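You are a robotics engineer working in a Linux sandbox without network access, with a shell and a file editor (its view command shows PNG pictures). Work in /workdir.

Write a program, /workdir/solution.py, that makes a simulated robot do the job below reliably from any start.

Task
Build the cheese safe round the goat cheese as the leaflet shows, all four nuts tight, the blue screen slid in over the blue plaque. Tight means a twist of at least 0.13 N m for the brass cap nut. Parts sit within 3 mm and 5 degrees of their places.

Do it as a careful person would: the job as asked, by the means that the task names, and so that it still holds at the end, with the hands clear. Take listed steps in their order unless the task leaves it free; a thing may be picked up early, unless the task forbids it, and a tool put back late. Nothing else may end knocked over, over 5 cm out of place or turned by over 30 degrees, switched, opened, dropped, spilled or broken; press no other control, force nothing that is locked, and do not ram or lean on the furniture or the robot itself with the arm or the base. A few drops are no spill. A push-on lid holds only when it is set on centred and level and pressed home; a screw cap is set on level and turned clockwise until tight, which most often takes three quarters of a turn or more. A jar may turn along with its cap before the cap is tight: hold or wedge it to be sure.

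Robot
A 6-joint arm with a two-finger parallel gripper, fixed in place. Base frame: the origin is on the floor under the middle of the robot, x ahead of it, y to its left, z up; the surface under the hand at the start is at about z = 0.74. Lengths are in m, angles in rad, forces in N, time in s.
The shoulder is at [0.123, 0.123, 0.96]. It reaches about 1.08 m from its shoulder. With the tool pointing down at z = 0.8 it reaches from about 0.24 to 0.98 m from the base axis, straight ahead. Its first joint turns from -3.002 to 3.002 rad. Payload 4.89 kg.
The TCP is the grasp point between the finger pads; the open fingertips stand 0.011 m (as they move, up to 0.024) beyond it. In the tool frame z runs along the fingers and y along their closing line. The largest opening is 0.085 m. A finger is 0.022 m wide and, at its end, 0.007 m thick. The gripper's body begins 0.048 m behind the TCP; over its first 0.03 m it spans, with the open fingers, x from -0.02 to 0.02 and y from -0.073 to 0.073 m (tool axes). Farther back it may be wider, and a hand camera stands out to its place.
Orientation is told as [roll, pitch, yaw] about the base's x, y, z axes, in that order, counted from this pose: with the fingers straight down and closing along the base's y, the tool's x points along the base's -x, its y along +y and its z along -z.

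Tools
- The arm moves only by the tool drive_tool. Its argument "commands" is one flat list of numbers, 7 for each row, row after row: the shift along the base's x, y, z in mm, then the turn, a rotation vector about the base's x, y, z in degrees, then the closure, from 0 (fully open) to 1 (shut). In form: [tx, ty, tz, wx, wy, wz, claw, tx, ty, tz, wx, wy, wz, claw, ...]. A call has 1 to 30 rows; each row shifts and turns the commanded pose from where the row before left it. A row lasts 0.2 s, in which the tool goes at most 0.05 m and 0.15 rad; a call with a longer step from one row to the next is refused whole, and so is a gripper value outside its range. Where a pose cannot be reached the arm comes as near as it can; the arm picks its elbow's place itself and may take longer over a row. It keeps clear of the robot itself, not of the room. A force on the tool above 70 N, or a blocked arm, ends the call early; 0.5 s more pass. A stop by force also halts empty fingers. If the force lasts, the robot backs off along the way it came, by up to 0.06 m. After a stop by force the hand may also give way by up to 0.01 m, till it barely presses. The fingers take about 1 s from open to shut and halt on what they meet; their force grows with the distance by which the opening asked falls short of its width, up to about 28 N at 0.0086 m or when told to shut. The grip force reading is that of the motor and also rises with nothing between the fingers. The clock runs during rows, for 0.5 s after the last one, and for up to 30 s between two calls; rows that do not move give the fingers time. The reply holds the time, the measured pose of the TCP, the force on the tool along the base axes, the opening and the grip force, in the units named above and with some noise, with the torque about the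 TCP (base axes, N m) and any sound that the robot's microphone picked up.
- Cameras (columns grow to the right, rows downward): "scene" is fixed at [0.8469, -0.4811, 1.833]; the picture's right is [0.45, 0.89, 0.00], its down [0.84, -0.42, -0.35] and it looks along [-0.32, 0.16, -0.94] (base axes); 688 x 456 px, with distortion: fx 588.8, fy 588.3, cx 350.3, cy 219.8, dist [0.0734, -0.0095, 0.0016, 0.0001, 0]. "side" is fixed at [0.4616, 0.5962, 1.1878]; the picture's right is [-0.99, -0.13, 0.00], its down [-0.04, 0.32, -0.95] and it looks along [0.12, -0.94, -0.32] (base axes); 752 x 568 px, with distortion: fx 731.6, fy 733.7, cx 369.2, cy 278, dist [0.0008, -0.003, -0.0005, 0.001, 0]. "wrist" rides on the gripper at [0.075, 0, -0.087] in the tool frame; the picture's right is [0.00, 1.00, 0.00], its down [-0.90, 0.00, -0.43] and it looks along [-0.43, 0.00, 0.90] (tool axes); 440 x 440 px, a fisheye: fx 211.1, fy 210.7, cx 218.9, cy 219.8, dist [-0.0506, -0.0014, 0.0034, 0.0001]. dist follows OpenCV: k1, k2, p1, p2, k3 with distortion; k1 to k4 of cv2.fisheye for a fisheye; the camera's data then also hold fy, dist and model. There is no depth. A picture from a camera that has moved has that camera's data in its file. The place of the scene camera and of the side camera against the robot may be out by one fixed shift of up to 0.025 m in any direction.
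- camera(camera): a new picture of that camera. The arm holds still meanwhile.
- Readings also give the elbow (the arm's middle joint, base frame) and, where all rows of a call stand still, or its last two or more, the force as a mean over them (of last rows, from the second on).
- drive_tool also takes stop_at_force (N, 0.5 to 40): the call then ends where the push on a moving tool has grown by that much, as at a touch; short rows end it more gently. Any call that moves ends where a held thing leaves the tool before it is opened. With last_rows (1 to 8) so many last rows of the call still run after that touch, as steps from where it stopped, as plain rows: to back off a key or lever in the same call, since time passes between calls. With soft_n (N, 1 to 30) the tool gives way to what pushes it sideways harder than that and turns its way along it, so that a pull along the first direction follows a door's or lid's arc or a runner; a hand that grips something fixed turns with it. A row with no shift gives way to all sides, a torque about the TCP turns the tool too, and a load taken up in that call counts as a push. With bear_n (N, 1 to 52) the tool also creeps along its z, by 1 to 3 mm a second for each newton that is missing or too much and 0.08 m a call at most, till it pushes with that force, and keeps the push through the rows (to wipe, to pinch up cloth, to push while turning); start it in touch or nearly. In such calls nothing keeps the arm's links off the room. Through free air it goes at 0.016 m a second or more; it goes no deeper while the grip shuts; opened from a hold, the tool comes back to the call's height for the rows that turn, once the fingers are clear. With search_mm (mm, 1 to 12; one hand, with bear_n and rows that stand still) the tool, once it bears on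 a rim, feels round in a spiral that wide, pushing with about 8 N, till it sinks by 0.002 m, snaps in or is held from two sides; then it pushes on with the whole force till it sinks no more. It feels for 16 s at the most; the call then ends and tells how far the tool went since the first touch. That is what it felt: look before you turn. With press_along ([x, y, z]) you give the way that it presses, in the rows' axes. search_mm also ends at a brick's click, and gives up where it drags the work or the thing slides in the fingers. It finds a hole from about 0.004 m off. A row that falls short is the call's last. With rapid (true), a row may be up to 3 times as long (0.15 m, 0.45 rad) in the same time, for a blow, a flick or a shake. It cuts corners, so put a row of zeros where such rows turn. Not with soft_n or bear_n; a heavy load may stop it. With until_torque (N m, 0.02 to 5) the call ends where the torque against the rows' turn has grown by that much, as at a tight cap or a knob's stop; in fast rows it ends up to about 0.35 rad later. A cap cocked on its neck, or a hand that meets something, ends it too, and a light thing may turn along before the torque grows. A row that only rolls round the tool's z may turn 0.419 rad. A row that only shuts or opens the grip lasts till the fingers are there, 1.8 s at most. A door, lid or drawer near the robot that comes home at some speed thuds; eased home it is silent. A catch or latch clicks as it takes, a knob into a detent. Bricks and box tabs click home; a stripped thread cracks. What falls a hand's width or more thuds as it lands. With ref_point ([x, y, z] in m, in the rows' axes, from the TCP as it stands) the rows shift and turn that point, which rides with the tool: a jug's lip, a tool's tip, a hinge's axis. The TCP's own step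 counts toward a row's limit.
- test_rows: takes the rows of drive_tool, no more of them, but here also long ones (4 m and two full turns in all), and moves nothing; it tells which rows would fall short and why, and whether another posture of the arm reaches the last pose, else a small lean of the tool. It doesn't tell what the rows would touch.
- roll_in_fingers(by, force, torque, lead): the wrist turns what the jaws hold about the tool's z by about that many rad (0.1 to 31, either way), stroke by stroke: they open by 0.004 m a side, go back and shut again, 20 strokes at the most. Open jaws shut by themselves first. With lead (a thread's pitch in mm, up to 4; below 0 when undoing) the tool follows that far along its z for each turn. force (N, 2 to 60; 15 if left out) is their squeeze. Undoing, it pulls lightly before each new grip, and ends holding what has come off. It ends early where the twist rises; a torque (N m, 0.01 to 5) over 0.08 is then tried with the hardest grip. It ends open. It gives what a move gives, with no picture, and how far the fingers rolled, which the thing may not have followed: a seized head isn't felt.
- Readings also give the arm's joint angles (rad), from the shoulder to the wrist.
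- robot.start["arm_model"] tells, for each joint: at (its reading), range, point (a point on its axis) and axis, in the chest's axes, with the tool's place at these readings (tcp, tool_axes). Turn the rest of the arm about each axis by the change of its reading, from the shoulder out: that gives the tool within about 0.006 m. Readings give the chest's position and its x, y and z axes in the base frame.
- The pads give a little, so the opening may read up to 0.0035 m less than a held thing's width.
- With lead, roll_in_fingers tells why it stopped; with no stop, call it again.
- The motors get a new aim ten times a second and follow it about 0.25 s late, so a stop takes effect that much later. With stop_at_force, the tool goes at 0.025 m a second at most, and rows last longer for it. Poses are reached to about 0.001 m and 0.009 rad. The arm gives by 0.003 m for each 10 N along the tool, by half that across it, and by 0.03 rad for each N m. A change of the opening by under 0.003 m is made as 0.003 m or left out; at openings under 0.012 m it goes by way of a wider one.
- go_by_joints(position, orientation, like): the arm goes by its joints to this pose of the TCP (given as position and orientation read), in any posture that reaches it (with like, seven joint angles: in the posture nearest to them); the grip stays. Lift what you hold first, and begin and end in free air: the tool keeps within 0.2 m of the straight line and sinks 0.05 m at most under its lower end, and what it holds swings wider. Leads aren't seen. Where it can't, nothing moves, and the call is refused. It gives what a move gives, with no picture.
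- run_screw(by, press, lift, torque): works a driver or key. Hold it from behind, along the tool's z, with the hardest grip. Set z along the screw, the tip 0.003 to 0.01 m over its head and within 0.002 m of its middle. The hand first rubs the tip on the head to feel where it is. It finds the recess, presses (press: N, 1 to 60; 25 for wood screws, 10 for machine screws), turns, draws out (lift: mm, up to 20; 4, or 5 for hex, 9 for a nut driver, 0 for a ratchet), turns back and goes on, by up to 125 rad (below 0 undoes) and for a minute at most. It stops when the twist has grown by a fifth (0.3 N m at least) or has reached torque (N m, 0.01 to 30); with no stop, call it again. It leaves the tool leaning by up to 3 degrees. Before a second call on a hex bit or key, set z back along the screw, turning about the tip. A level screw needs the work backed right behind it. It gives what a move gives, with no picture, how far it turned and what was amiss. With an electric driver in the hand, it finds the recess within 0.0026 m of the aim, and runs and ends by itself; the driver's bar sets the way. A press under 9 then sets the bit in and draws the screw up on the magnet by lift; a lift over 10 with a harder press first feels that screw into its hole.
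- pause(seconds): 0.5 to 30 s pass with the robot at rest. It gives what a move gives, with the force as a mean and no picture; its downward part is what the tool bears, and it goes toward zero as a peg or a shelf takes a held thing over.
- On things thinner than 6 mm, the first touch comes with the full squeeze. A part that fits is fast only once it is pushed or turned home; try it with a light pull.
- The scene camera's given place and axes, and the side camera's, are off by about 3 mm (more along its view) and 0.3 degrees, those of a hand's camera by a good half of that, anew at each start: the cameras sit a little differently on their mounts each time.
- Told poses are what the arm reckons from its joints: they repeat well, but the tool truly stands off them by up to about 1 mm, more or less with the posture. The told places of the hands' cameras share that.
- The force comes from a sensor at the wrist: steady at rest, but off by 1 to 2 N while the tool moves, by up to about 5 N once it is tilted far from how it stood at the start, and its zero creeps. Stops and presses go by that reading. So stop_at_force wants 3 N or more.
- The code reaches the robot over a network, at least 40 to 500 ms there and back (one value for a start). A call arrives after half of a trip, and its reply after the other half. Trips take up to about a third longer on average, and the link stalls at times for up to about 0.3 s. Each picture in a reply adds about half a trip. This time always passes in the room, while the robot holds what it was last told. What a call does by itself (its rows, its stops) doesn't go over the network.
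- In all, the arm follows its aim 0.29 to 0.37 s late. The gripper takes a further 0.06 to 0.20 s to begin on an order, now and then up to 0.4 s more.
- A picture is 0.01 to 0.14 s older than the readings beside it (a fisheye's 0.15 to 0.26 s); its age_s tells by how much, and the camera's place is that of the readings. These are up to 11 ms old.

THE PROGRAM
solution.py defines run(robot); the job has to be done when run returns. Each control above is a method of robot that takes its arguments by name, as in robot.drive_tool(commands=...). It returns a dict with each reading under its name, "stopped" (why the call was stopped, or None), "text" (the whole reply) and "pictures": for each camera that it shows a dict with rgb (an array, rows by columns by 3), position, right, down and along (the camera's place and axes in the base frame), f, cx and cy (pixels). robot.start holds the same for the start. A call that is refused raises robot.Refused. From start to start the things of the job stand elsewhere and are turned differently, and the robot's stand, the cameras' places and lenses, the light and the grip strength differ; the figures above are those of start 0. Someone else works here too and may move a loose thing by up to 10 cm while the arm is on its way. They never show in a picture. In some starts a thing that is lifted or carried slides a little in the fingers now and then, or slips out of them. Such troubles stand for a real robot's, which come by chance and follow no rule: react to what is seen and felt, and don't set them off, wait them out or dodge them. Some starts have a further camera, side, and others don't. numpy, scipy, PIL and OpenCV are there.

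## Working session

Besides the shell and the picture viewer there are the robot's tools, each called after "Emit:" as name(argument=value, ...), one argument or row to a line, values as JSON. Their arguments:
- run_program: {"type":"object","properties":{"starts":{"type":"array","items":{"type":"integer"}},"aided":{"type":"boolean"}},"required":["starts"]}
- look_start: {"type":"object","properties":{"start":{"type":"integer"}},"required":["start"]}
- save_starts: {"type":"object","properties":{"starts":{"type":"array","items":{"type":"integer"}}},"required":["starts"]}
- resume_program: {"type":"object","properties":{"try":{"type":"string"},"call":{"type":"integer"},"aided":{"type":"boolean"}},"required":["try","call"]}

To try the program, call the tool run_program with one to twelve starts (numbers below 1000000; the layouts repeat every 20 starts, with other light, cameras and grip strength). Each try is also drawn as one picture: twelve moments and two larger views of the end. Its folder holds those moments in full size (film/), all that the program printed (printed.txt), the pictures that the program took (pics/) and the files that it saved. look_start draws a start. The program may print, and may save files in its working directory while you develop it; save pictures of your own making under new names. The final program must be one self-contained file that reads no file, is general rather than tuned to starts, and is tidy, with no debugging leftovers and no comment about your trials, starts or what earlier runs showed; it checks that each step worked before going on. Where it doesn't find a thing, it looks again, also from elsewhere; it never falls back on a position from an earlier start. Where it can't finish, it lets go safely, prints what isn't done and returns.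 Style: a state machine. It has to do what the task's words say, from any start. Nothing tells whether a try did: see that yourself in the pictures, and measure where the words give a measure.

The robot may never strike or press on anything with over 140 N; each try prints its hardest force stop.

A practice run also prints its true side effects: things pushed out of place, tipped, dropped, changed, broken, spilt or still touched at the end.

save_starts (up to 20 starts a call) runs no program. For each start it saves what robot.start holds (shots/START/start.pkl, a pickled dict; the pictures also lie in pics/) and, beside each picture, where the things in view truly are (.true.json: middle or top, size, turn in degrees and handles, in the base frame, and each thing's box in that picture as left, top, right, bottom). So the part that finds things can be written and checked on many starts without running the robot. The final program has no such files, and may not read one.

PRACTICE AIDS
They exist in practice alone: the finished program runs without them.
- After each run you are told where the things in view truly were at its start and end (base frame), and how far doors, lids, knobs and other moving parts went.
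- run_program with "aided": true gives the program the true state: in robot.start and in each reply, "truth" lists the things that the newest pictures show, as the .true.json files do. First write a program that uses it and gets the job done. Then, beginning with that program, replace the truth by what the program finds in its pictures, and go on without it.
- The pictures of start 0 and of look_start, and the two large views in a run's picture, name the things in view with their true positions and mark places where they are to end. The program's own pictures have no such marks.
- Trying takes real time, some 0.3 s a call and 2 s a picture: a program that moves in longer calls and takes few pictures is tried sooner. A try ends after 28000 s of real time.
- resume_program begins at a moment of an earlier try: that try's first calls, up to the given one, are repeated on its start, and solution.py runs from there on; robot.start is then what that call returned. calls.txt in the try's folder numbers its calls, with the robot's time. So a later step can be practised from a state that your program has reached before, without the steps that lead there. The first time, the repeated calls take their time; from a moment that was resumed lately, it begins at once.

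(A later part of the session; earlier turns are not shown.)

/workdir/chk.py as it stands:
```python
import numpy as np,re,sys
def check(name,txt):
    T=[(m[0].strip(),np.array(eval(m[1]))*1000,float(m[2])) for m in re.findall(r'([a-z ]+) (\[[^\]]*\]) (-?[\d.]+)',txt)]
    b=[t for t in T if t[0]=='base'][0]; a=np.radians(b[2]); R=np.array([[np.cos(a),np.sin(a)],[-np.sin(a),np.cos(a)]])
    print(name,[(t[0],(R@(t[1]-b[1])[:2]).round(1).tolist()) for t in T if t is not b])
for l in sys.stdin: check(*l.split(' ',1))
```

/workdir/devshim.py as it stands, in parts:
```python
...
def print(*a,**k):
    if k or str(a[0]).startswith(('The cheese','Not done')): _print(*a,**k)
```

Emit:
run_program(
  starts=[7100,7102,7105,7107,7108,7111,7113,7116,7118,7119],
)

```text
start 7100: the program ran to its end; ended at 2199 s after 575 calls; force stops 0; side effects: none; picture: runs/066_start7100/film.png
truly, at the start (base frame, m): cheese safe base middle [0.534, -0.334, 0.817], turned -126.0 degrees; grooved post middle [0.751, -0.394, 0.802], turned 8.0 degrees; grooved post middle [0.63, -0.18, 0.802], turned -70.0 degrees; grooved post middle [0.849, -0.318, 0.802], turned -121.0 degrees; grooved post middle [0.698, -0.185, 0.802], turned 131.0 degrees; fly screen middle [0.765, -0.085, 0.805], turned -33.0 degrees; fly screen middle [0.785, -0.053, 0.805], turned -33.0 degrees; fly screen middle [0.806, -0.021, 0.805], turned -33.0 degrees; blue sliding screen middle [0.827, 0.011, 0.824], turned -33.0 degrees; slotted roof board middle [0.38, -0.537, 0.758], turned -136.0 degrees; dry goat cheese middle [0.417, -0.797, 0.756], turned 143.0 degrees; brass cap nut middle [0.264, -0.693, 0.751], turned -140.0 degrees; brass cap nut middle [0.719, -0.459,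 0.751], turned 135.0 degrees; brass cap nut middle [0.179, -0.54, 0.751], turned 160.0 degrees; brass cap nut middle [0.604, -0.558, 0.751], turned -9.0 degrees
truly, at the end (base frame, m): cheese safe base middle [0.528, -0.328, 0.817], turned -127.0 degrees; grooved post middle [0.543, -0.44, 0.816], turned 53.0 degrees; grooved post middle [0.514, -0.216, 0.816], turned -127.0 degrees; grooved post middle [0.416, -0.342, 0.816], turned -37.0 degrees; grooved post middle [0.641, -0.313, 0.816], turned 143.0 degrees; fly screen middle [0.577, -0.264, 0.818], turned -37.0 degrees; fly screen middle [0.48, -0.391, 0.818], turned -38.0 degrees; fly screen middle [0.592, -0.376, 0.818], turned -127.0 degrees; blue sliding screen middle [0.465, -0.279, 0.837], turned -128.0 degrees; slotted roof board middle [0.529, -0.327, 0.896], turned -127.0 degrees; dry goat cheese middle [0.528, -0.327, 0.774], turned 166.0 degrees; brass cap nut middle [0.513, -0.215, 0.898], turned 89.0 degrees; brass cap nut middle [0.641, -0.313, 0.898], turned 130.0 degrees; brass cap nut middle [0.544, -0.44, 0.898], turned -171.0 degrees; brass cap nut middle [0.416, -0.343, 0.898], turned -99.0 degrees
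post: stopped in row 22: the held thing left the tool; the commanded pose is now the measured one
post: it is not on its seat
post: stopped in row 12: the held thing left the tool; the commanded pose is now the measured one
post: it is not home
nut: stopped in row 16: the held thing left the tool; the commanded pose is now the measured one
nut: it is not where it was
nut: it has to be gripped anew
The cheese safe is built.

start 7102: the program ran to its end; ended at 1587 s after 421 calls; force stops 0; side effects: none; picture: runs/066_start7102/film.png
truly, at the start (base frame, m): cheese safe base middle [0.448, -0.315, 0.817], turned -38.0 degrees; grooved post middle [0.647, -0.507, 0.802], turned 162.0 degrees; grooved post middle [0.619, -0.213, 0.802], turned 159.0 degrees; grooved post middle [0.671, -0.444, 0.802], turned 56.0 degrees; grooved post middle [0.516, -0.159, 0.802], turned 50.0 degrees; fly screen middle [0.696, -0.154, 0.805], turned -31.0 degrees; fly screen middle [0.716, -0.121, 0.805], turned -31.0 degrees; fly screen middle [0.735, -0.088, 0.805], turned -31.0 degrees; blue sliding screen middle [0.755, -0.056, 0.824], turned -31.0 degrees; slotted roof board middle [0.258, -0.547, 0.758], turned -120.0 degrees; dry goat cheese middle [0.134, -0.705, 0.756], turned 38.0 degrees; brass cap nut middle [0.397, -0.733, 0.751], turned -51.0 degrees; brass cap nut middle [0.5, -0.529, 0.751], turned -57.0 degrees; brass cap nut middle [0.083, -0.634, 0.751], turned -117.0 degrees; brass cap nut middle [0.512, -0.64, 0.751], turned 55.0 degrees; screen holder middle [0.726, -0.105, 0.756], turned -121.0 degrees
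truly, at the end (base frame, m): cheese safe base middle [0.448, -0.315, 0.817], turned -37.0 degrees; grooved post middle [0.432, -0.203, 0.816], turned -126.0 degrees; grooved post middle [0.56, -0.298, 0.816], turned 144.0 degrees; grooved post middle [0.336, -0.331, 0.816], turned -37.0 degrees; grooved post middle [0.465, -0.427, 0.816], turned 53.0 degrees; fly screen middle [0.496, -0.25, 0.818], turned -36.0 degrees; fly screen middle [0.384, -0.267, 0.818], turned -127.0 degrees; fly screen middle [0.513, -0.363, 0.818], turned -127.0 degrees; blue sliding screen middle [0.401, -0.38, 0.837], turned -37.0 degrees; slotted roof board middle [0.448, -0.315, 0.896], turned -37.0 degrees; dry goat cheese middle [0.448, -0.314, 0.774], turned 77.0 degrees; brass cap nut middle [0.336, -0.331, 0.898], turned -106.0 degrees; brass cap nut middle [0.464, -0.427, 0.898], turned -111.0 degrees; brass cap nut middle [0.56, -0.298, 0.898], turned -63.0 degrees; brass cap nut middle [0.432, -0.203, 0.898], turned 144.0 degrees
roof: it has slid in the fingers
nut: it has moved
The cheese safe is built.

start 7105: the program ran to its end; ended at 1422 s after 396 calls; force stops 0; side effects: none; picture: runs/066_start7105/film.png
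truly, at the start (base frame, m): cheese safe base middle [0.507, -0.387, 0.817], turned 131.0 degrees; grooved post middle [0.631, -0.29, 0.802], turned 116.0 degrees; grooved post middle [0.669, -0.499, 0.802], turned -132.0 degrees; grooved post middle [0.883, -0.216, 0.802], turned 47.0 degrees; grooved post middle [0.708, -0.296, 0.802], turned 80.0 degrees; fly screen middle [0.698, -0.16, 0.805], turned -21.0 degrees; fly screen middle [0.711, -0.124, 0.805], turned -21.0 degrees; fly screen middle [0.725, -0.089, 0.805], turned -21.0 degrees; blue sliding screen middle [0.738, -0.053, 0.824], turned -21.0 degrees; slotted roof board middle [0.351, -0.585, 0.758], turned -134.0 degrees; dry goat cheese middle [0.122, -0.713, 0.756], turned 175.0 degrees; brass cap nut middle [0.344, -0.301, 0.751], turned -90.0 degrees; brass cap nut middle [0.556, -0.605, 0.751], turned 113.0 degrees; brass cap nut middle [0.212, -0.524, 0.751], turned -26.0 degrees; brass cap nut middle [0.463, -0.667, 0.751], turned -50.0 degrees; screen holder middle [0.718, -0.106, 0.756], turned -111.0 degrees
truly, at the end (base frame, m): cheese safe base middle [0.507, -0.385, 0.817], turned 131.0 degrees; grooved post middle [0.62, -0.395, 0.816], turned 131.0 degrees; grooved post middle [0.516, -0.273, 0.816], turned -140.0 degrees; grooved post middle [0.395, -0.376, 0.816], turned -50.0 degrees; grooved post middle [0.498, -0.498, 0.816], turned 41.0 degrees; fly screen middle [0.446, -0.437, 0.818], turned -50.0 degrees; fly screen middle [0.455, -0.325, 0.818], turned -140.0 degrees; fly screen middle [0.558, -0.446, 0.818], turned -140.0 degrees; blue sliding screen middle [0.568, -0.334, 0.837], turned -49.0 degrees; slotted roof board middle [0.507, -0.385, 0.896], turned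 131.0 degrees; dry goat cheese middle [0.507, -0.385, 0.774], turned -144.0 degrees; brass cap nut middle [0.499, -0.498, 0.898], turned -109.0 degrees; brass cap nut middle [0.395, -0.377, 0.898], turned -9.0 degrees; brass cap nut middle [0.62, -0.394, 0.898], turned 7.0 degrees; brass cap nut middle [0.516, -0.273, 0.898], turned 58.0 degrees; leaflet middle [0.769, -0.591, 0.873], turned -134.0 degrees
The cheese safe is built.

start 7107: the program ran to its end; ended at 1586 s after 468 calls; force stops 0; side effects: none; picture: runs/066_start7107/film.png
truly, at the start (base frame, m): cheese safe base middle [0.492, -0.486, 0.817], turned -133.0 degrees; grooved post middle [0.791, -0.462, 0.802], turned 154.0 degrees; grooved post middle [0.608, -0.3, 0.802], turned -72.0 degrees; grooved post middle [0.618, -0.62, 0.802], turned 125.0 degrees; grooved post middle [0.662, -0.376, 0.802], turned 70.0 degrees; fly screen middle [0.706, -0.211, 0.805], turned -66.0 degrees; fly screen middle [0.74, -0.196, 0.805], turned -66.0 degrees; fly screen middle [0.775, -0.18, 0.805], turned -66.0 degrees; blue sliding screen middle [0.81, -0.165, 0.824], turned -66.0 degrees; slotted roof board middle [0.287, -0.676, 0.758], turned -141.0 degrees; dry goat cheese middle [0.158, -0.831, 0.756], turned 121.0 degrees; brass cap nut middle [0.644, -0.58, 0.751], turned -121.0 degrees; brass cap nut middle [0.57, -0.657, 0.751], turned 98.0 degrees; brass cap nut middle [0.398, -0.785, 0.751], turned 44.0 degrees; brass cap nut middle [0.503, -0.714, 0.751], turned 31.0 degrees; screen holder middle [0.758, -0.188, 0.756], turned -156.0 degrees
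truly, at the end (base frame, m): cheese safe base middle [0.49, -0.484, 0.817], turned -133.0 degrees; grooved post middle [0.487, -0.371, 0.816], turned -133.0 degrees; grooved post middle [0.377, -0.487, 0.816], turned -43.0 degrees; grooved post middle [0.494, -0.597, 0.816], turned 48.0 degrees; grooved post middle [0.603, -0.481, 0.816], turned 137.0 degrees; fly screen middle [0.545, -0.427, 0.818], turned -43.0 degrees; fly screen middle [0.435, -0.542, 0.818], turned -43.0 degrees; fly screen middle [0.548, -0.539, 0.818], turned -134.0 degrees; blue sliding screen middle [0.432, -0.429, 0.837], turned -134.0 degrees; slotted roof board middle [0.491, -0.484, 0.896], turned -133.0 degrees; dry goat cheese middle [0.49, -0.484, 0.774], turned 152.0 degrees; brass cap nut middle [0.493, -0.597, 0.898], turned -16.0 degrees; brass cap nut middle [0.377, -0.487, 0.898], turned 141.0 degrees; brass cap nut middle [0.603, -0.481, 0.898], turned 44.0 degrees; brass cap nut middle [0.487, -0.371, 0.898], turned 101.0 degrees; leaflet middle [0.73, -0.744, 0.873], turned -129.0 degrees
post: stopped in row 13: the held thing left the tool; the commanded pose is now the measured one
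post: stopped in row 11: the held thing left the tool; the commanded pose is now the measured one
post: it is not where it was
post: it has to be gripped anew
post: it has to be gripped anew
The cheese safe is built.

start 7108: the program ran to its end; ended at 1903 s after 527 calls; force stops 0; side effects: none; picture: runs/066_start7108/film.png
truly, at the start (base frame, m): cheese safe base middle [0.432, 0.106, 0.817], turned -97.0 degrees; grooved post middle [0.362, -0.064, 0.802], turned 83.0 degrees; grooved post middle [0.612, 0.184, 0.802], turned 40.0 degrees; grooved post middle [0.641, 0.039, 0.802], turned -51.0 degrees; grooved post middle [0.456, 0.493, 0.802], turned -129.0 degrees; fly screen middle [0.547, 0.301, 0.805], turned -11.0 degrees; fly screen middle [0.554, 0.338, 0.805], turned -11.0 degrees; fly screen middle [0.561, 0.376, 0.805], turned -11.0 degrees; blue sliding screen middle [0.568, 0.413, 0.824], turned -11.0 degrees; slotted roof board middle [0.424, -0.264, 0.758], turned -84.0 degrees; dry goat cheese middle [0.382, -0.47, 0.756], turned 46.0 degrees; brass cap nut middle [0.643, -0.443, 0.751], turned -124.0 degrees; brass cap nut middle [0.508, -0.071, 0.751], turned -10.0 degrees; brass cap nut middle [0.563, -0.258, 0.751], turned 91.0 degrees; brass cap nut middle [0.608, -0.282, 0.751], turned 149.0 degrees; screen holder middle [0.558, 0.357, 0.756], turned -101.0 degrees
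truly, at the end (base frame, m): cheese safe base middle [0.431, 0.108, 0.817], turned -97.0 degrees; grooved post middle [0.502, 0.02, 0.816], turned 83.0 degrees; grooved post middle [0.343, 0.038, 0.816], turned -7.0 degrees; grooved post middle [0.362, 0.198, 0.816], turned -97.0 degrees; grooved post middle [0.52, 0.178, 0.816], turned 173.0 degrees; fly screen middle [0.423, 0.029, 0.818], turned -7.0 degrees; fly screen middle [0.442, 0.188, 0.818], turned -7.0 degrees; fly screen middle [0.511, 0.099, 0.818], turned 83.0 degrees; blue sliding screen middle [0.352, 0.119, 0.837], turned 83.0 degrees; slotted roof board middle [0.432, 0.109, 0.896], turned -97.0 degrees; dry goat cheese middle [0.431, 0.109, 0.774], turned 110.0 degrees; brass cap nut middle [0.343, 0.038, 0.898], turned -131.0 degrees; brass cap nut middle [0.52, 0.179, 0.898], turned -154.0 degrees; brass cap nut middle [0.501, 0.02, 0.898], turned 99.0 degrees; brass cap nut middle [0.361, 0.197, 0.898], turned -172.0 degrees; screen holder middle [0.558, 0.357, 0.756], turned -101.0 degrees
post: stopped in row 5: the held thing left the tool; the commanded pose is now the measured one
cheese: stopped in row 5: the held thing left the tool; the commanded pose is now the measured one
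fly screen: stopped in row 7: the held thing left the tool; the commanded pose is now the measured one
nut: stopped in row 8: the held thing left the tool; the commanded pose is now the measured one
nut: it is not as it seemed
nut: it has to be gripped anew
nut: it has moved
nut: it is not as it seemed
nut: stopped in row 10: the held thing left the tool; the commanded pose is now the measured one
nut: it is not as it seemed
nut: stopped in row 7: the held thing left the tool; the commanded pose is now the measured one
nut: it is not as it seemed
nut: it has to be gripped anew
nut: stopped in row 5: the held thing left the tool; the commanded pose is now the measured one
nut: it is not as it seemed
nut: it has to be gripped anew
nut: stopped in row 18: the held thing left the tool; the commanded pose is now the measured one
The cheese safe is built.

start 7111: the program ran to its end; ended at 1492 s after 426 calls; force stops 0; side effects: none; picture: runs/066_start7111/film.png
truly, at the start (base frame, m): cheese safe base middle [0.522, -0.341, 0.817], turned -147.0 degrees; grooved post middle [0.86, -0.039, 0.802], turned 25.0 degrees; grooved post middle [0.807, 0.028, 0.802], turned -44.0 degrees; grooved post middle [0.614, -0.158, 0.802], turned -26.0 degrees; grooved post middle [0.755, -0.204, 0.802], turned -150.0 degrees; fly screen middle [0.671, -0.108, 0.805], turned -46.0 degrees; fly screen middle [0.698, -0.081, 0.805], turned -46.0 degrees; fly screen middle [0.726, -0.055, 0.805], turned -46.0 degrees; blue sliding screen middle [0.753, -0.029, 0.824], turned -46.0 degrees; slotted roof board middle [0.324, -0.614, 0.758], turned -138.0 degrees; dry goat cheese middle [0.14, -0.708, 0.756], turned 107.0 degrees; brass cap nut middle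 [0.546, -0.61, 0.751], turned 134.0 degrees; brass cap nut middle [0.569, -0.555, 0.751], turned -49.0 degrees; brass cap nut middle [0.472, -0.536, 0.751], turned 60.0 degrees; brass cap nut middle [0.189, -0.497, 0.751], turned 65.0 degrees
truly, at the end (base frame, m): cheese safe base middle [0.523, -0.339, 0.817], turned -148.0 degrees; grooved post middle [0.498, -0.449, 0.816], turned 31.0 degrees; grooved post middle [0.548, -0.228, 0.816], turned -146.0 degrees; grooved post middle [0.412, -0.313, 0.816], turned -58.0 degrees; grooved post middle [0.633, -0.364, 0.816], turned 122.0 degrees; fly screen middle [0.455, -0.382, 0.818], turned -57.0 degrees; fly screen middle [0.592, -0.296, 0.818], turned -58.0 degrees; fly screen middle [0.566, -0.407, 0.818], turned 32.0 degrees; blue sliding screen middle [0.481, -0.27, 0.837], turned 32.0 degrees; slotted roof board middle [0.524, -0.339, 0.896], turned -148.0 degrees; dry goat cheese middle [0.523, -0.338, 0.774], turned 155.0 degrees; brass cap nut middle [0.413, -0.314, 0.898], turned 7.0 degrees; brass cap nut middle [0.548, -0.228, 0.898], turned -17.0 degrees; brass cap nut middle [0.634, -0.364, 0.898], turned 57.0 degrees; brass cap nut middle [0.498, -0.449, 0.898], turned 79.0 degrees; screen holder middle [0.712, -0.068, 0.756], turned -136.0 degrees
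The cheese safe is built.

start 7113: the program ran to its end; ended at 1592 s after 390 calls; force stops 0; side effects: none; picture: runs/066_start7113/film.png
truly, at the start (base frame, m): cheese safe base middle [0.403, -0.348, 0.817], turned -38.0 degrees; grooved post middle [0.634, -0.33, 0.802], turned -53.0 degrees; grooved post middle [0.715, -0.318, 0.802], turned -23.0 degrees; grooved post middle [0.541, -0.42, 0.802], turned 43.0 degrees; grooved post middle [0.611, -0.412, 0.802], turned -87.0 degrees; fly screen middle [0.677, -0.102, 0.805], turned -72.0 degrees; fly screen middle [0.713, -0.09, 0.805], turned -72.0 degrees; fly screen middle [0.749, -0.078, 0.805], turned -72.0 degrees; blue sliding screen middle [0.786, -0.066, 0.824], turned -72.0 degrees; slotted roof board middle [0.199, -0.557, 0.758], turned -133.0 degrees; dry goat cheese middle [0.118, -0.73, 0.756], turned 148.0 degrees; brass cap nut middle [0.409, -0.578, 0.751], turned -74.0 degrees; brass cap nut middle [0.598, -0.469, 0.751], turned 24.0 degrees; brass cap nut middle [0.447, -0.674, 0.751], turned 17.0 degrees; brass cap nut middle [0.26, -0.73, 0.751], turned -76.0 degrees
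truly, at the end (base frame, m): cheese safe base middle [0.403, -0.346, 0.817], turned -39.0 degrees; grooved post middle [0.291, -0.358, 0.816], turned -38.0 degrees; grooved post middle [0.391, -0.233, 0.816], turned -129.0 degrees; grooved post middle [0.516, -0.334, 0.816], turned 141.0 degrees; grooved post middle [0.416, -0.458, 0.816], turned 51.0 degrees; fly screen middle [0.454, -0.284, 0.818], turned -39.0 degrees; fly screen middle [0.34, -0.296, 0.818], turned -129.0 degrees; fly screen middle [0.466, -0.396, 0.818], turned -129.0 degrees; blue sliding screen middle [0.353, -0.408, 0.837], turned -39.0 degrees; slotted roof board middle [0.404, -0.346, 0.896], turned -39.0 degrees; dry goat cheese middle [0.403, -0.346, 0.774], turned -175.0 degrees; brass cap nut middle [0.515, -0.333, 0.898], turned -64.0 degrees; brass cap nut middle [0.416, -0.458, 0.898], turned -14.0 degrees; brass cap nut middle [0.391, -0.233, 0.898], turned 127.0 degrees; brass cap nut middle [0.291, -0.358, 0.898], turned -143.0 degrees
The cheese safe is built.

start 7116: the program ran to its end; ended at 1518 s after 410 calls; force stops 0; side effects: none; picture: runs/066_start7116/film.png
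truly, at the start (base frame, m): cheese safe base middle [0.457, -0.332, 0.817], turned -136.0 degrees; grooved post middle [0.659, -0.267, 0.802], turned -26.0 degrees; grooved post middle [0.677, 0.022, 0.802], turned 173.0 degrees; grooved post middle [0.282, -0.254, 0.802], turned -71.0 degrees; grooved post middle [0.644, -0.372, 0.802], turned 20.0 degrees; fly screen middle [0.724, -0.11, 0.805], turned -68.0 degrees; fly screen middle [0.759, -0.096, 0.805], turned -68.0 degrees; fly screen middle [0.794, -0.082, 0.805], turned -68.0 degrees; blue sliding screen middle [0.829, -0.067, 0.824], turned -68.0 degrees; slotted roof board middle [0.212, -0.448, 0.758], turned -127.0 degrees; dry goat cheese middle [0.109, -0.602, 0.756], turned 58.0 degrees; brass cap nut middle [0.389, -0.591, 0.751], turned -72.0 degrees; brass cap nut middle [0.589, -0.398, 0.751], turned -59.0 degrees; brass cap nut middle [0.58, -0.464, 0.751], turned 25.0 degrees; brass cap nut middle [0.509, -0.512, 0.751], turned 100.0 degrees; screen holder middle [0.776, -0.089, 0.756], turned -158.0 degrees
truly, at the end (base frame, m): cheese safe base middle [0.459, -0.328, 0.817], turned -137.0 degrees; grooved post middle [0.346, -0.324, 0.816], turned -47.0 degrees; grooved post middle [0.572, -0.331, 0.816], turned 133.0 degrees; grooved post middle [0.462, -0.215, 0.816], turned -136.0 degrees; grooved post middle [0.455, -0.441, 0.816], turned 44.0 degrees; fly screen middle [0.517, -0.272, 0.818], turned -47.0 degrees; fly screen middle [0.401, -0.382, 0.818], turned -47.0 degrees; fly screen middle [0.514, -0.386, 0.818], turned -137.0 degrees; blue sliding screen middle [0.405, -0.269, 0.837], turned -137.0 degrees; slotted roof board middle [0.459, -0.328, 0.896], turned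 -137.0 degrees; dry goat cheese middle [0.458, -0.325, 0.774], turned 117.0 degrees; brass cap nut middle [0.463, -0.215, 0.898], turned -29.0 degrees; brass cap nut middle [0.455, -0.441, 0.898], turned -58.0 degrees; brass cap nut middle [0.572, -0.332, 0.898], turned 150.0 degrees; brass cap nut middle [0.346, -0.324, 0.898], turned -157.0 degrees; leaflet middle [0.637, -0.627, 0.873], turned -143.0 degrees
nut: it has moved
The cheese safe is built.

start 7118: the program ran to its end; ended at 1528 s after 401 calls; force stops 0; side effects: none; picture: runs/066_start7118/film.png
truly, at the start (base frame, m): cheese safe base middle [0.398, -0.386, 0.817], turned -136.0 degrees; grooved post middle [0.441, -0.178, 0.802], turned -117.0 degrees; grooved post middle [0.646, -0.466, 0.802], turned 76.0 degrees; grooved post middle [0.267, -0.312, 0.802], turned 118.0 degrees; grooved post middle [0.583, -0.419, 0.802], turned 73.0 degrees; fly screen middle [0.689, -0.287, 0.805], turned -11.0 degrees; fly screen middle [0.696, -0.25, 0.805], turned -11.0 degrees; fly screen middle [0.703, -0.213, 0.805], turned -11.0 degrees; blue sliding screen middle [0.71, -0.175, 0.824], turned -11.0 degrees; slotted roof board middle [0.202, -0.54, 0.758], turned -135.0 degrees; dry goat cheese middle [0.378, -0.673, 0.756], turned -63.0 degrees; brass cap nut middle [0.47, -0.25, 0.751], turned 157.0 degrees; brass cap nut middle [0.17, -0.749, 0.751], turned 131.0 degrees; brass cap nut middle [0.147, -0.667, 0.751], turned 43.0 degrees; brass cap nut middle [0.594, -0.486, 0.751], turned -129.0 degrees; screen holder middle [0.699, -0.231, 0.756], turned -101.0 degrees
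truly, at the end (base frame, m): cheese safe base middle [0.398, -0.382, 0.817], turned -136.0 degrees; grooved post middle [0.401, -0.268, 0.816], turned -137.0 degrees; grooved post middle [0.511, -0.384, 0.816], turned 134.0 degrees; grooved post middle [0.286, -0.379, 0.816], turned -46.0 degrees; grooved post middle [0.396, -0.494, 0.816], turned 43.0 degrees; fly screen middle [0.456, -0.327, 0.818], turned -47.0 degrees; fly screen middle [0.341, -0.436, 0.818], turned -46.0 degrees; fly screen middle [0.454, -0.44, 0.818], turned -137.0 degrees; blue sliding screen middle [0.343, -0.324, 0.837], turned -136.0 degrees; slotted roof board middle [0.398, -0.381, 0.896], turned -137.0 degrees; dry goat cheese middle [0.399, -0.383, 0.774], turned -51.0 degrees; brass cap nut middle [0.395, -0.495, 0.898], turned -166.0 degrees; brass cap nut middle [0.285, -0.379, 0.898], turned 65.0 degrees; brass cap nut middle [0.511, -0.384, 0.898], turned 70.0 degrees; brass cap nut middle [0.401, -0.268, 0.898], turned -28.0 degrees
The cheese safe is built.

start 7119: the program ran to its end; ended at 1397 s after 385 calls; force stops 0; side effects: none; picture: runs/066_start7119/film.png
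truly, at the start (base frame, m): cheese safe base middle [0.525, -0.395, 0.817], turned -27.0 degrees; grooved post middle [0.736, -0.36, 0.802], turned 19.0 degrees; grooved post middle [0.399, -0.273, 0.802], turned 163.0 degrees; grooved post middle [0.588, -0.142, 0.802], turned -49.0 degrees; grooved post middle [0.636, -0.177, 0.802], turned 7.0 degrees; fly screen middle [0.783, -0.204, 0.805], turned -26.0 degrees; fly screen middle [0.8, -0.17, 0.805], turned -26.0 degrees; fly screen middle [0.816, -0.136, 0.805], turned -26.0 degrees; blue sliding screen middle [0.833, -0.101, 0.824], turned -26.0 degrees; slotted roof board middle [0.267, -0.499, 0.758], turned 135.0 degrees; dry goat cheese middle [0.183, -0.647, 0.756], turned 148.0 degrees; brass cap nut middle [0.275, -0.72, 0.751], turned 108.0 degrees; brass cap nut middle [0.467, -0.569, 0.751], turned -54.0 degrees; brass cap nut middle [0.252, -0.777, 0.751], turned 94.0 degrees; brass cap nut middle [0.389, -0.645, 0.751], turned -177.0 degrees; screen holder middle [0.808, -0.153, 0.756], turned -116.0 degrees
truly, at the end (base frame, m): cheese safe base middle [0.523, -0.392, 0.817], turned -26.0 degrees; grooved post middle [0.487, -0.284, 0.816], turned -116.0 degrees; grooved post middle [0.63, -0.356, 0.816], turned 153.0 degrees; grooved post middle [0.416, -0.428, 0.816], turned -26.0 degrees; grooved post middle [0.56, -0.499, 0.816], turned 63.0 degrees; fly screen middle [0.56, -0.32, 0.818], turned -26.0 degrees; fly screen middle [0.452, -0.356, 0.818], turned -117.0 degrees; fly screen middle [0.595, -0.427, 0.818], turned -116.0 degrees; blue sliding screen middle [0.487, -0.462, 0.837], turned -26.0 degrees; slotted roof board middle [0.524, -0.391, 0.896], turned -26.0 degrees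; dry goat cheese middle [0.523, -0.391, 0.774], turned -163.0 degrees; brass cap nut middle [0.559, -0.499, 0.898], turned 139.0 degrees; brass cap nut middle [0.487, -0.284, 0.898], turned 0.0 degrees; brass cap nut middle [0.416, -0.428, 0.898], turned 54.0 degrees; brass cap nut middle [0.631, -0.356, 0.898], turned -153.0 degrees; leaflet middle [0.641, -0.642, 0.873], turned -136.0 degrees
The cheese safe is built.
```

```bash
cd /workdir; cmp solution.py runs/066_start7116/solution.py && echo same; ls runs/066_start7116/pics | head -8; ls runs/066_start7116/pics | wc -l; ls runs/066_start7116/film; cat runs/066_start7116/pics/$(ls runs/066_start7116/pics | grep json | sed -n 5p); python3 chk.py <<'E'
7100 base [0.528,-0.328] -127 blue [0.465,-0.279] 0 cheese [0.528,-0.327] 0 roof [0.529,-0.327] 0
7102 base [0.448,-0.315] -37 blue [0.401,-0.38] 0 cheese [0.448,-0.314] 0 roof [0.448,-0.315] 0
7105 base [0.507,-0.385] 131 blue [0.568,-0.334] 0 cheese [0.507,-0.385] 0 roof [0.507,-0.385] 0
7107 base [0.49,-0.484] -133 blue [0.432,-0.429] 0 cheese [0.49,-0.484] 0 roof [0.491,-0.484] 0
7108 base [0.431,0.108] -97 blue [0.352,0.119] 0 cheese [0.431,0.109] 0 roof [0.432,0.109] 0
7111 base [0.523,-0.339] -148 blue [0.481,-0.27] 0 cheese [0.523,-0.338] 0 roof [0.524,-0.339] 0
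7113 base [0.403,-0.346] -39 blue [0.353,-0.408] 0 cheese [0.403,-0.346] 0 roof [0.404,-0.346] 0
7116 base [0.459,-0.328] -137 blue [0.405,-0.269] 0 cheese [0.458,-0.325] 0 roof [0.459,-0.328] 0
7118 base [0.398,-0.382] -136 blue [0.343,-0.324] 0 cheese [0.399,-0.383] 0 roof [0.398,-0.381] 0
7119 base [0.523,-0.392] -26 blue [0.487,-0.462] 0 cheese [0.523,-0.391] 0 roof [0.524,-0.391] 0
E
```

```text
same
000_scene.json
000_scene.png
000_side.json
000_side.png
000_wrist.json
000_wrist.png
002_wrist.json
002_wrist.png
250
00_0s.png
01_43s.png
02_83s.png
03_123s.png
04_194s.png
05_289s.png
06_403s.png
07_569s.png
08_871s.png
09_1061s.png
10_1287s.png
11_1518s.png
{"position": [0.394, -0.2899, 1.1472], "right": [0.59, 0.8075, -0.0038], "down": [0.7314, -0.5324, 0.4261], "along": [0.342, -0.2542, -0.9047], "f": 211.1, "cx": 218.9, "cy": 219.8, "fy": 210.7, "dist": [-0.0506, -0.0014, 0.0034, 0.0001], "model": "fisheye", "age_s": 0.205}7100 [('blue', [-1.2, -79.8]), ('cheese', [-0.8, -0.6]), ('roof', [-1.4, 0.2])]
7102 [('blue', [1.6, -80.2]), ('cheese', [-0.6, 0.8]), ('roof', [0.0, 0.0])]
7105 [('blue', [-1.5, -79.5]), ('cheese', [0.0, 0.0]), ('roof', [0.0, 0.0])]
7107 [('blue', [-0.7, -79.9]), ('cheese', [0.0, 0.0]), ('roof', [-0.7, 0.7])]
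7108 [('blue', [-1.3, -79.8]), ('cheese', [-1.0, -0.1]), ('roof', [-1.1, 0.9])]
7111 [('blue', [-0.9, -80.8]), ('cheese', [-0.5, -0.8]), ('roof', [-0.8, 0.5])]
7113 [('blue', [0.2, -79.6]), ('cheese', [0.0, 0.0]), ('roof', [0.8, 0.6])]
7116 [('blue', [-0.7, -80.0]), ('cheese', [-1.3, -2.9]), ('roof', [0.0, 0.0])]
7118 [('blue', [-0.7, -79.9]), ('cheese', [-0.0, 1.4]), ('roof', [-0.7, -0.7])]
7119 [('blue', [-1.7, -78.7]), ('cheese', [-0.4, 0.9]), ('roof', [0.5, 1.3])]
```

View /workdir/runs/066_start7116/film.png

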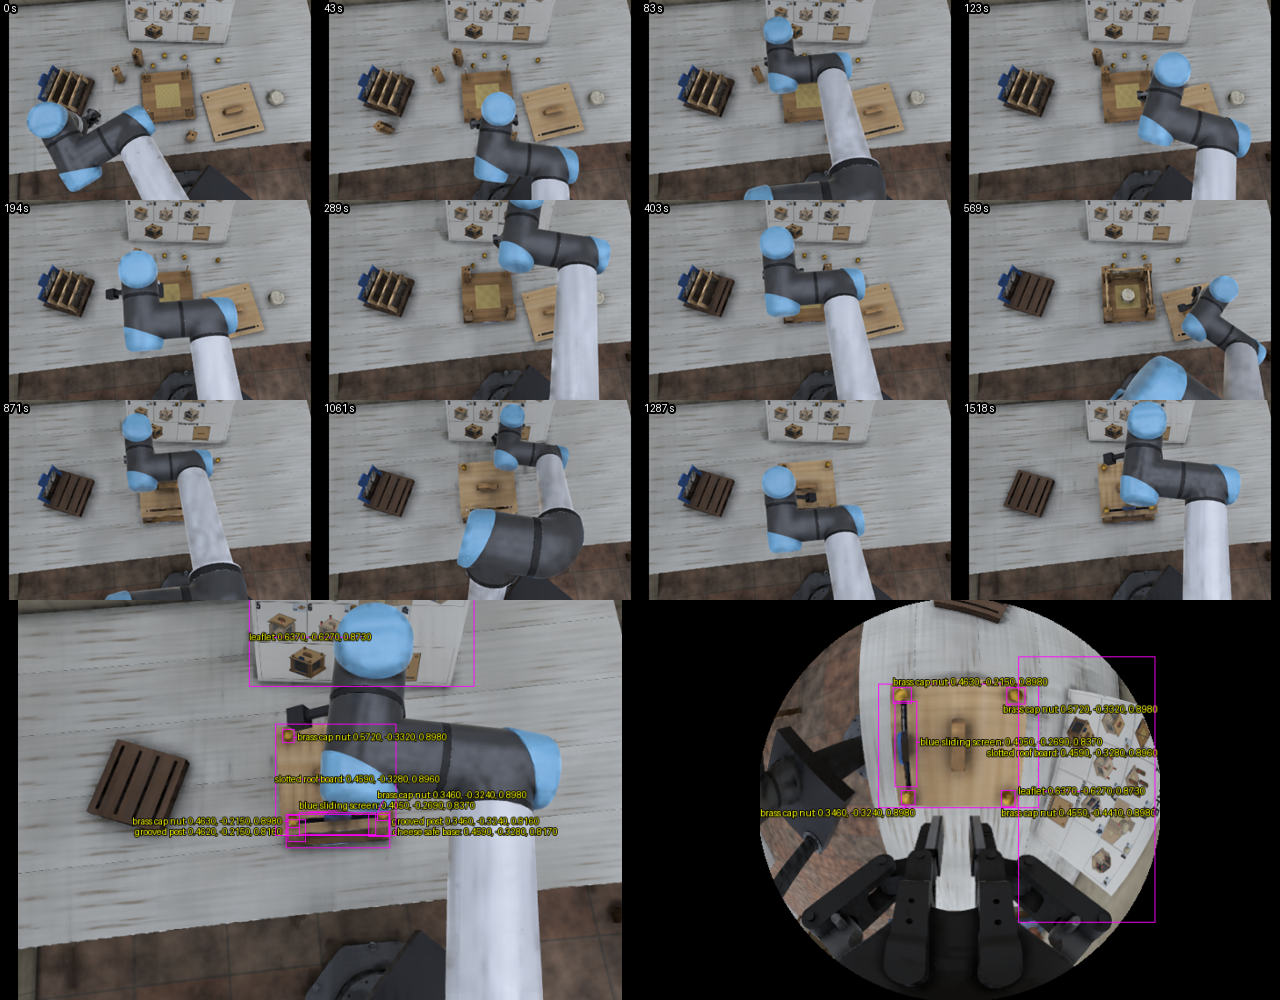

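```bash
cd /workdir && cmp solution.py old/final_064.py && echo identical && python3 -c "import ast;ast.parse(open('solution.py').read());print('parses')" && wc -l solution.py && grep -nE "open\(|np\.load|pickle|truth|imread|imwrite" solution.py | head
```

```text
identical
parses
2281 solution.py
```

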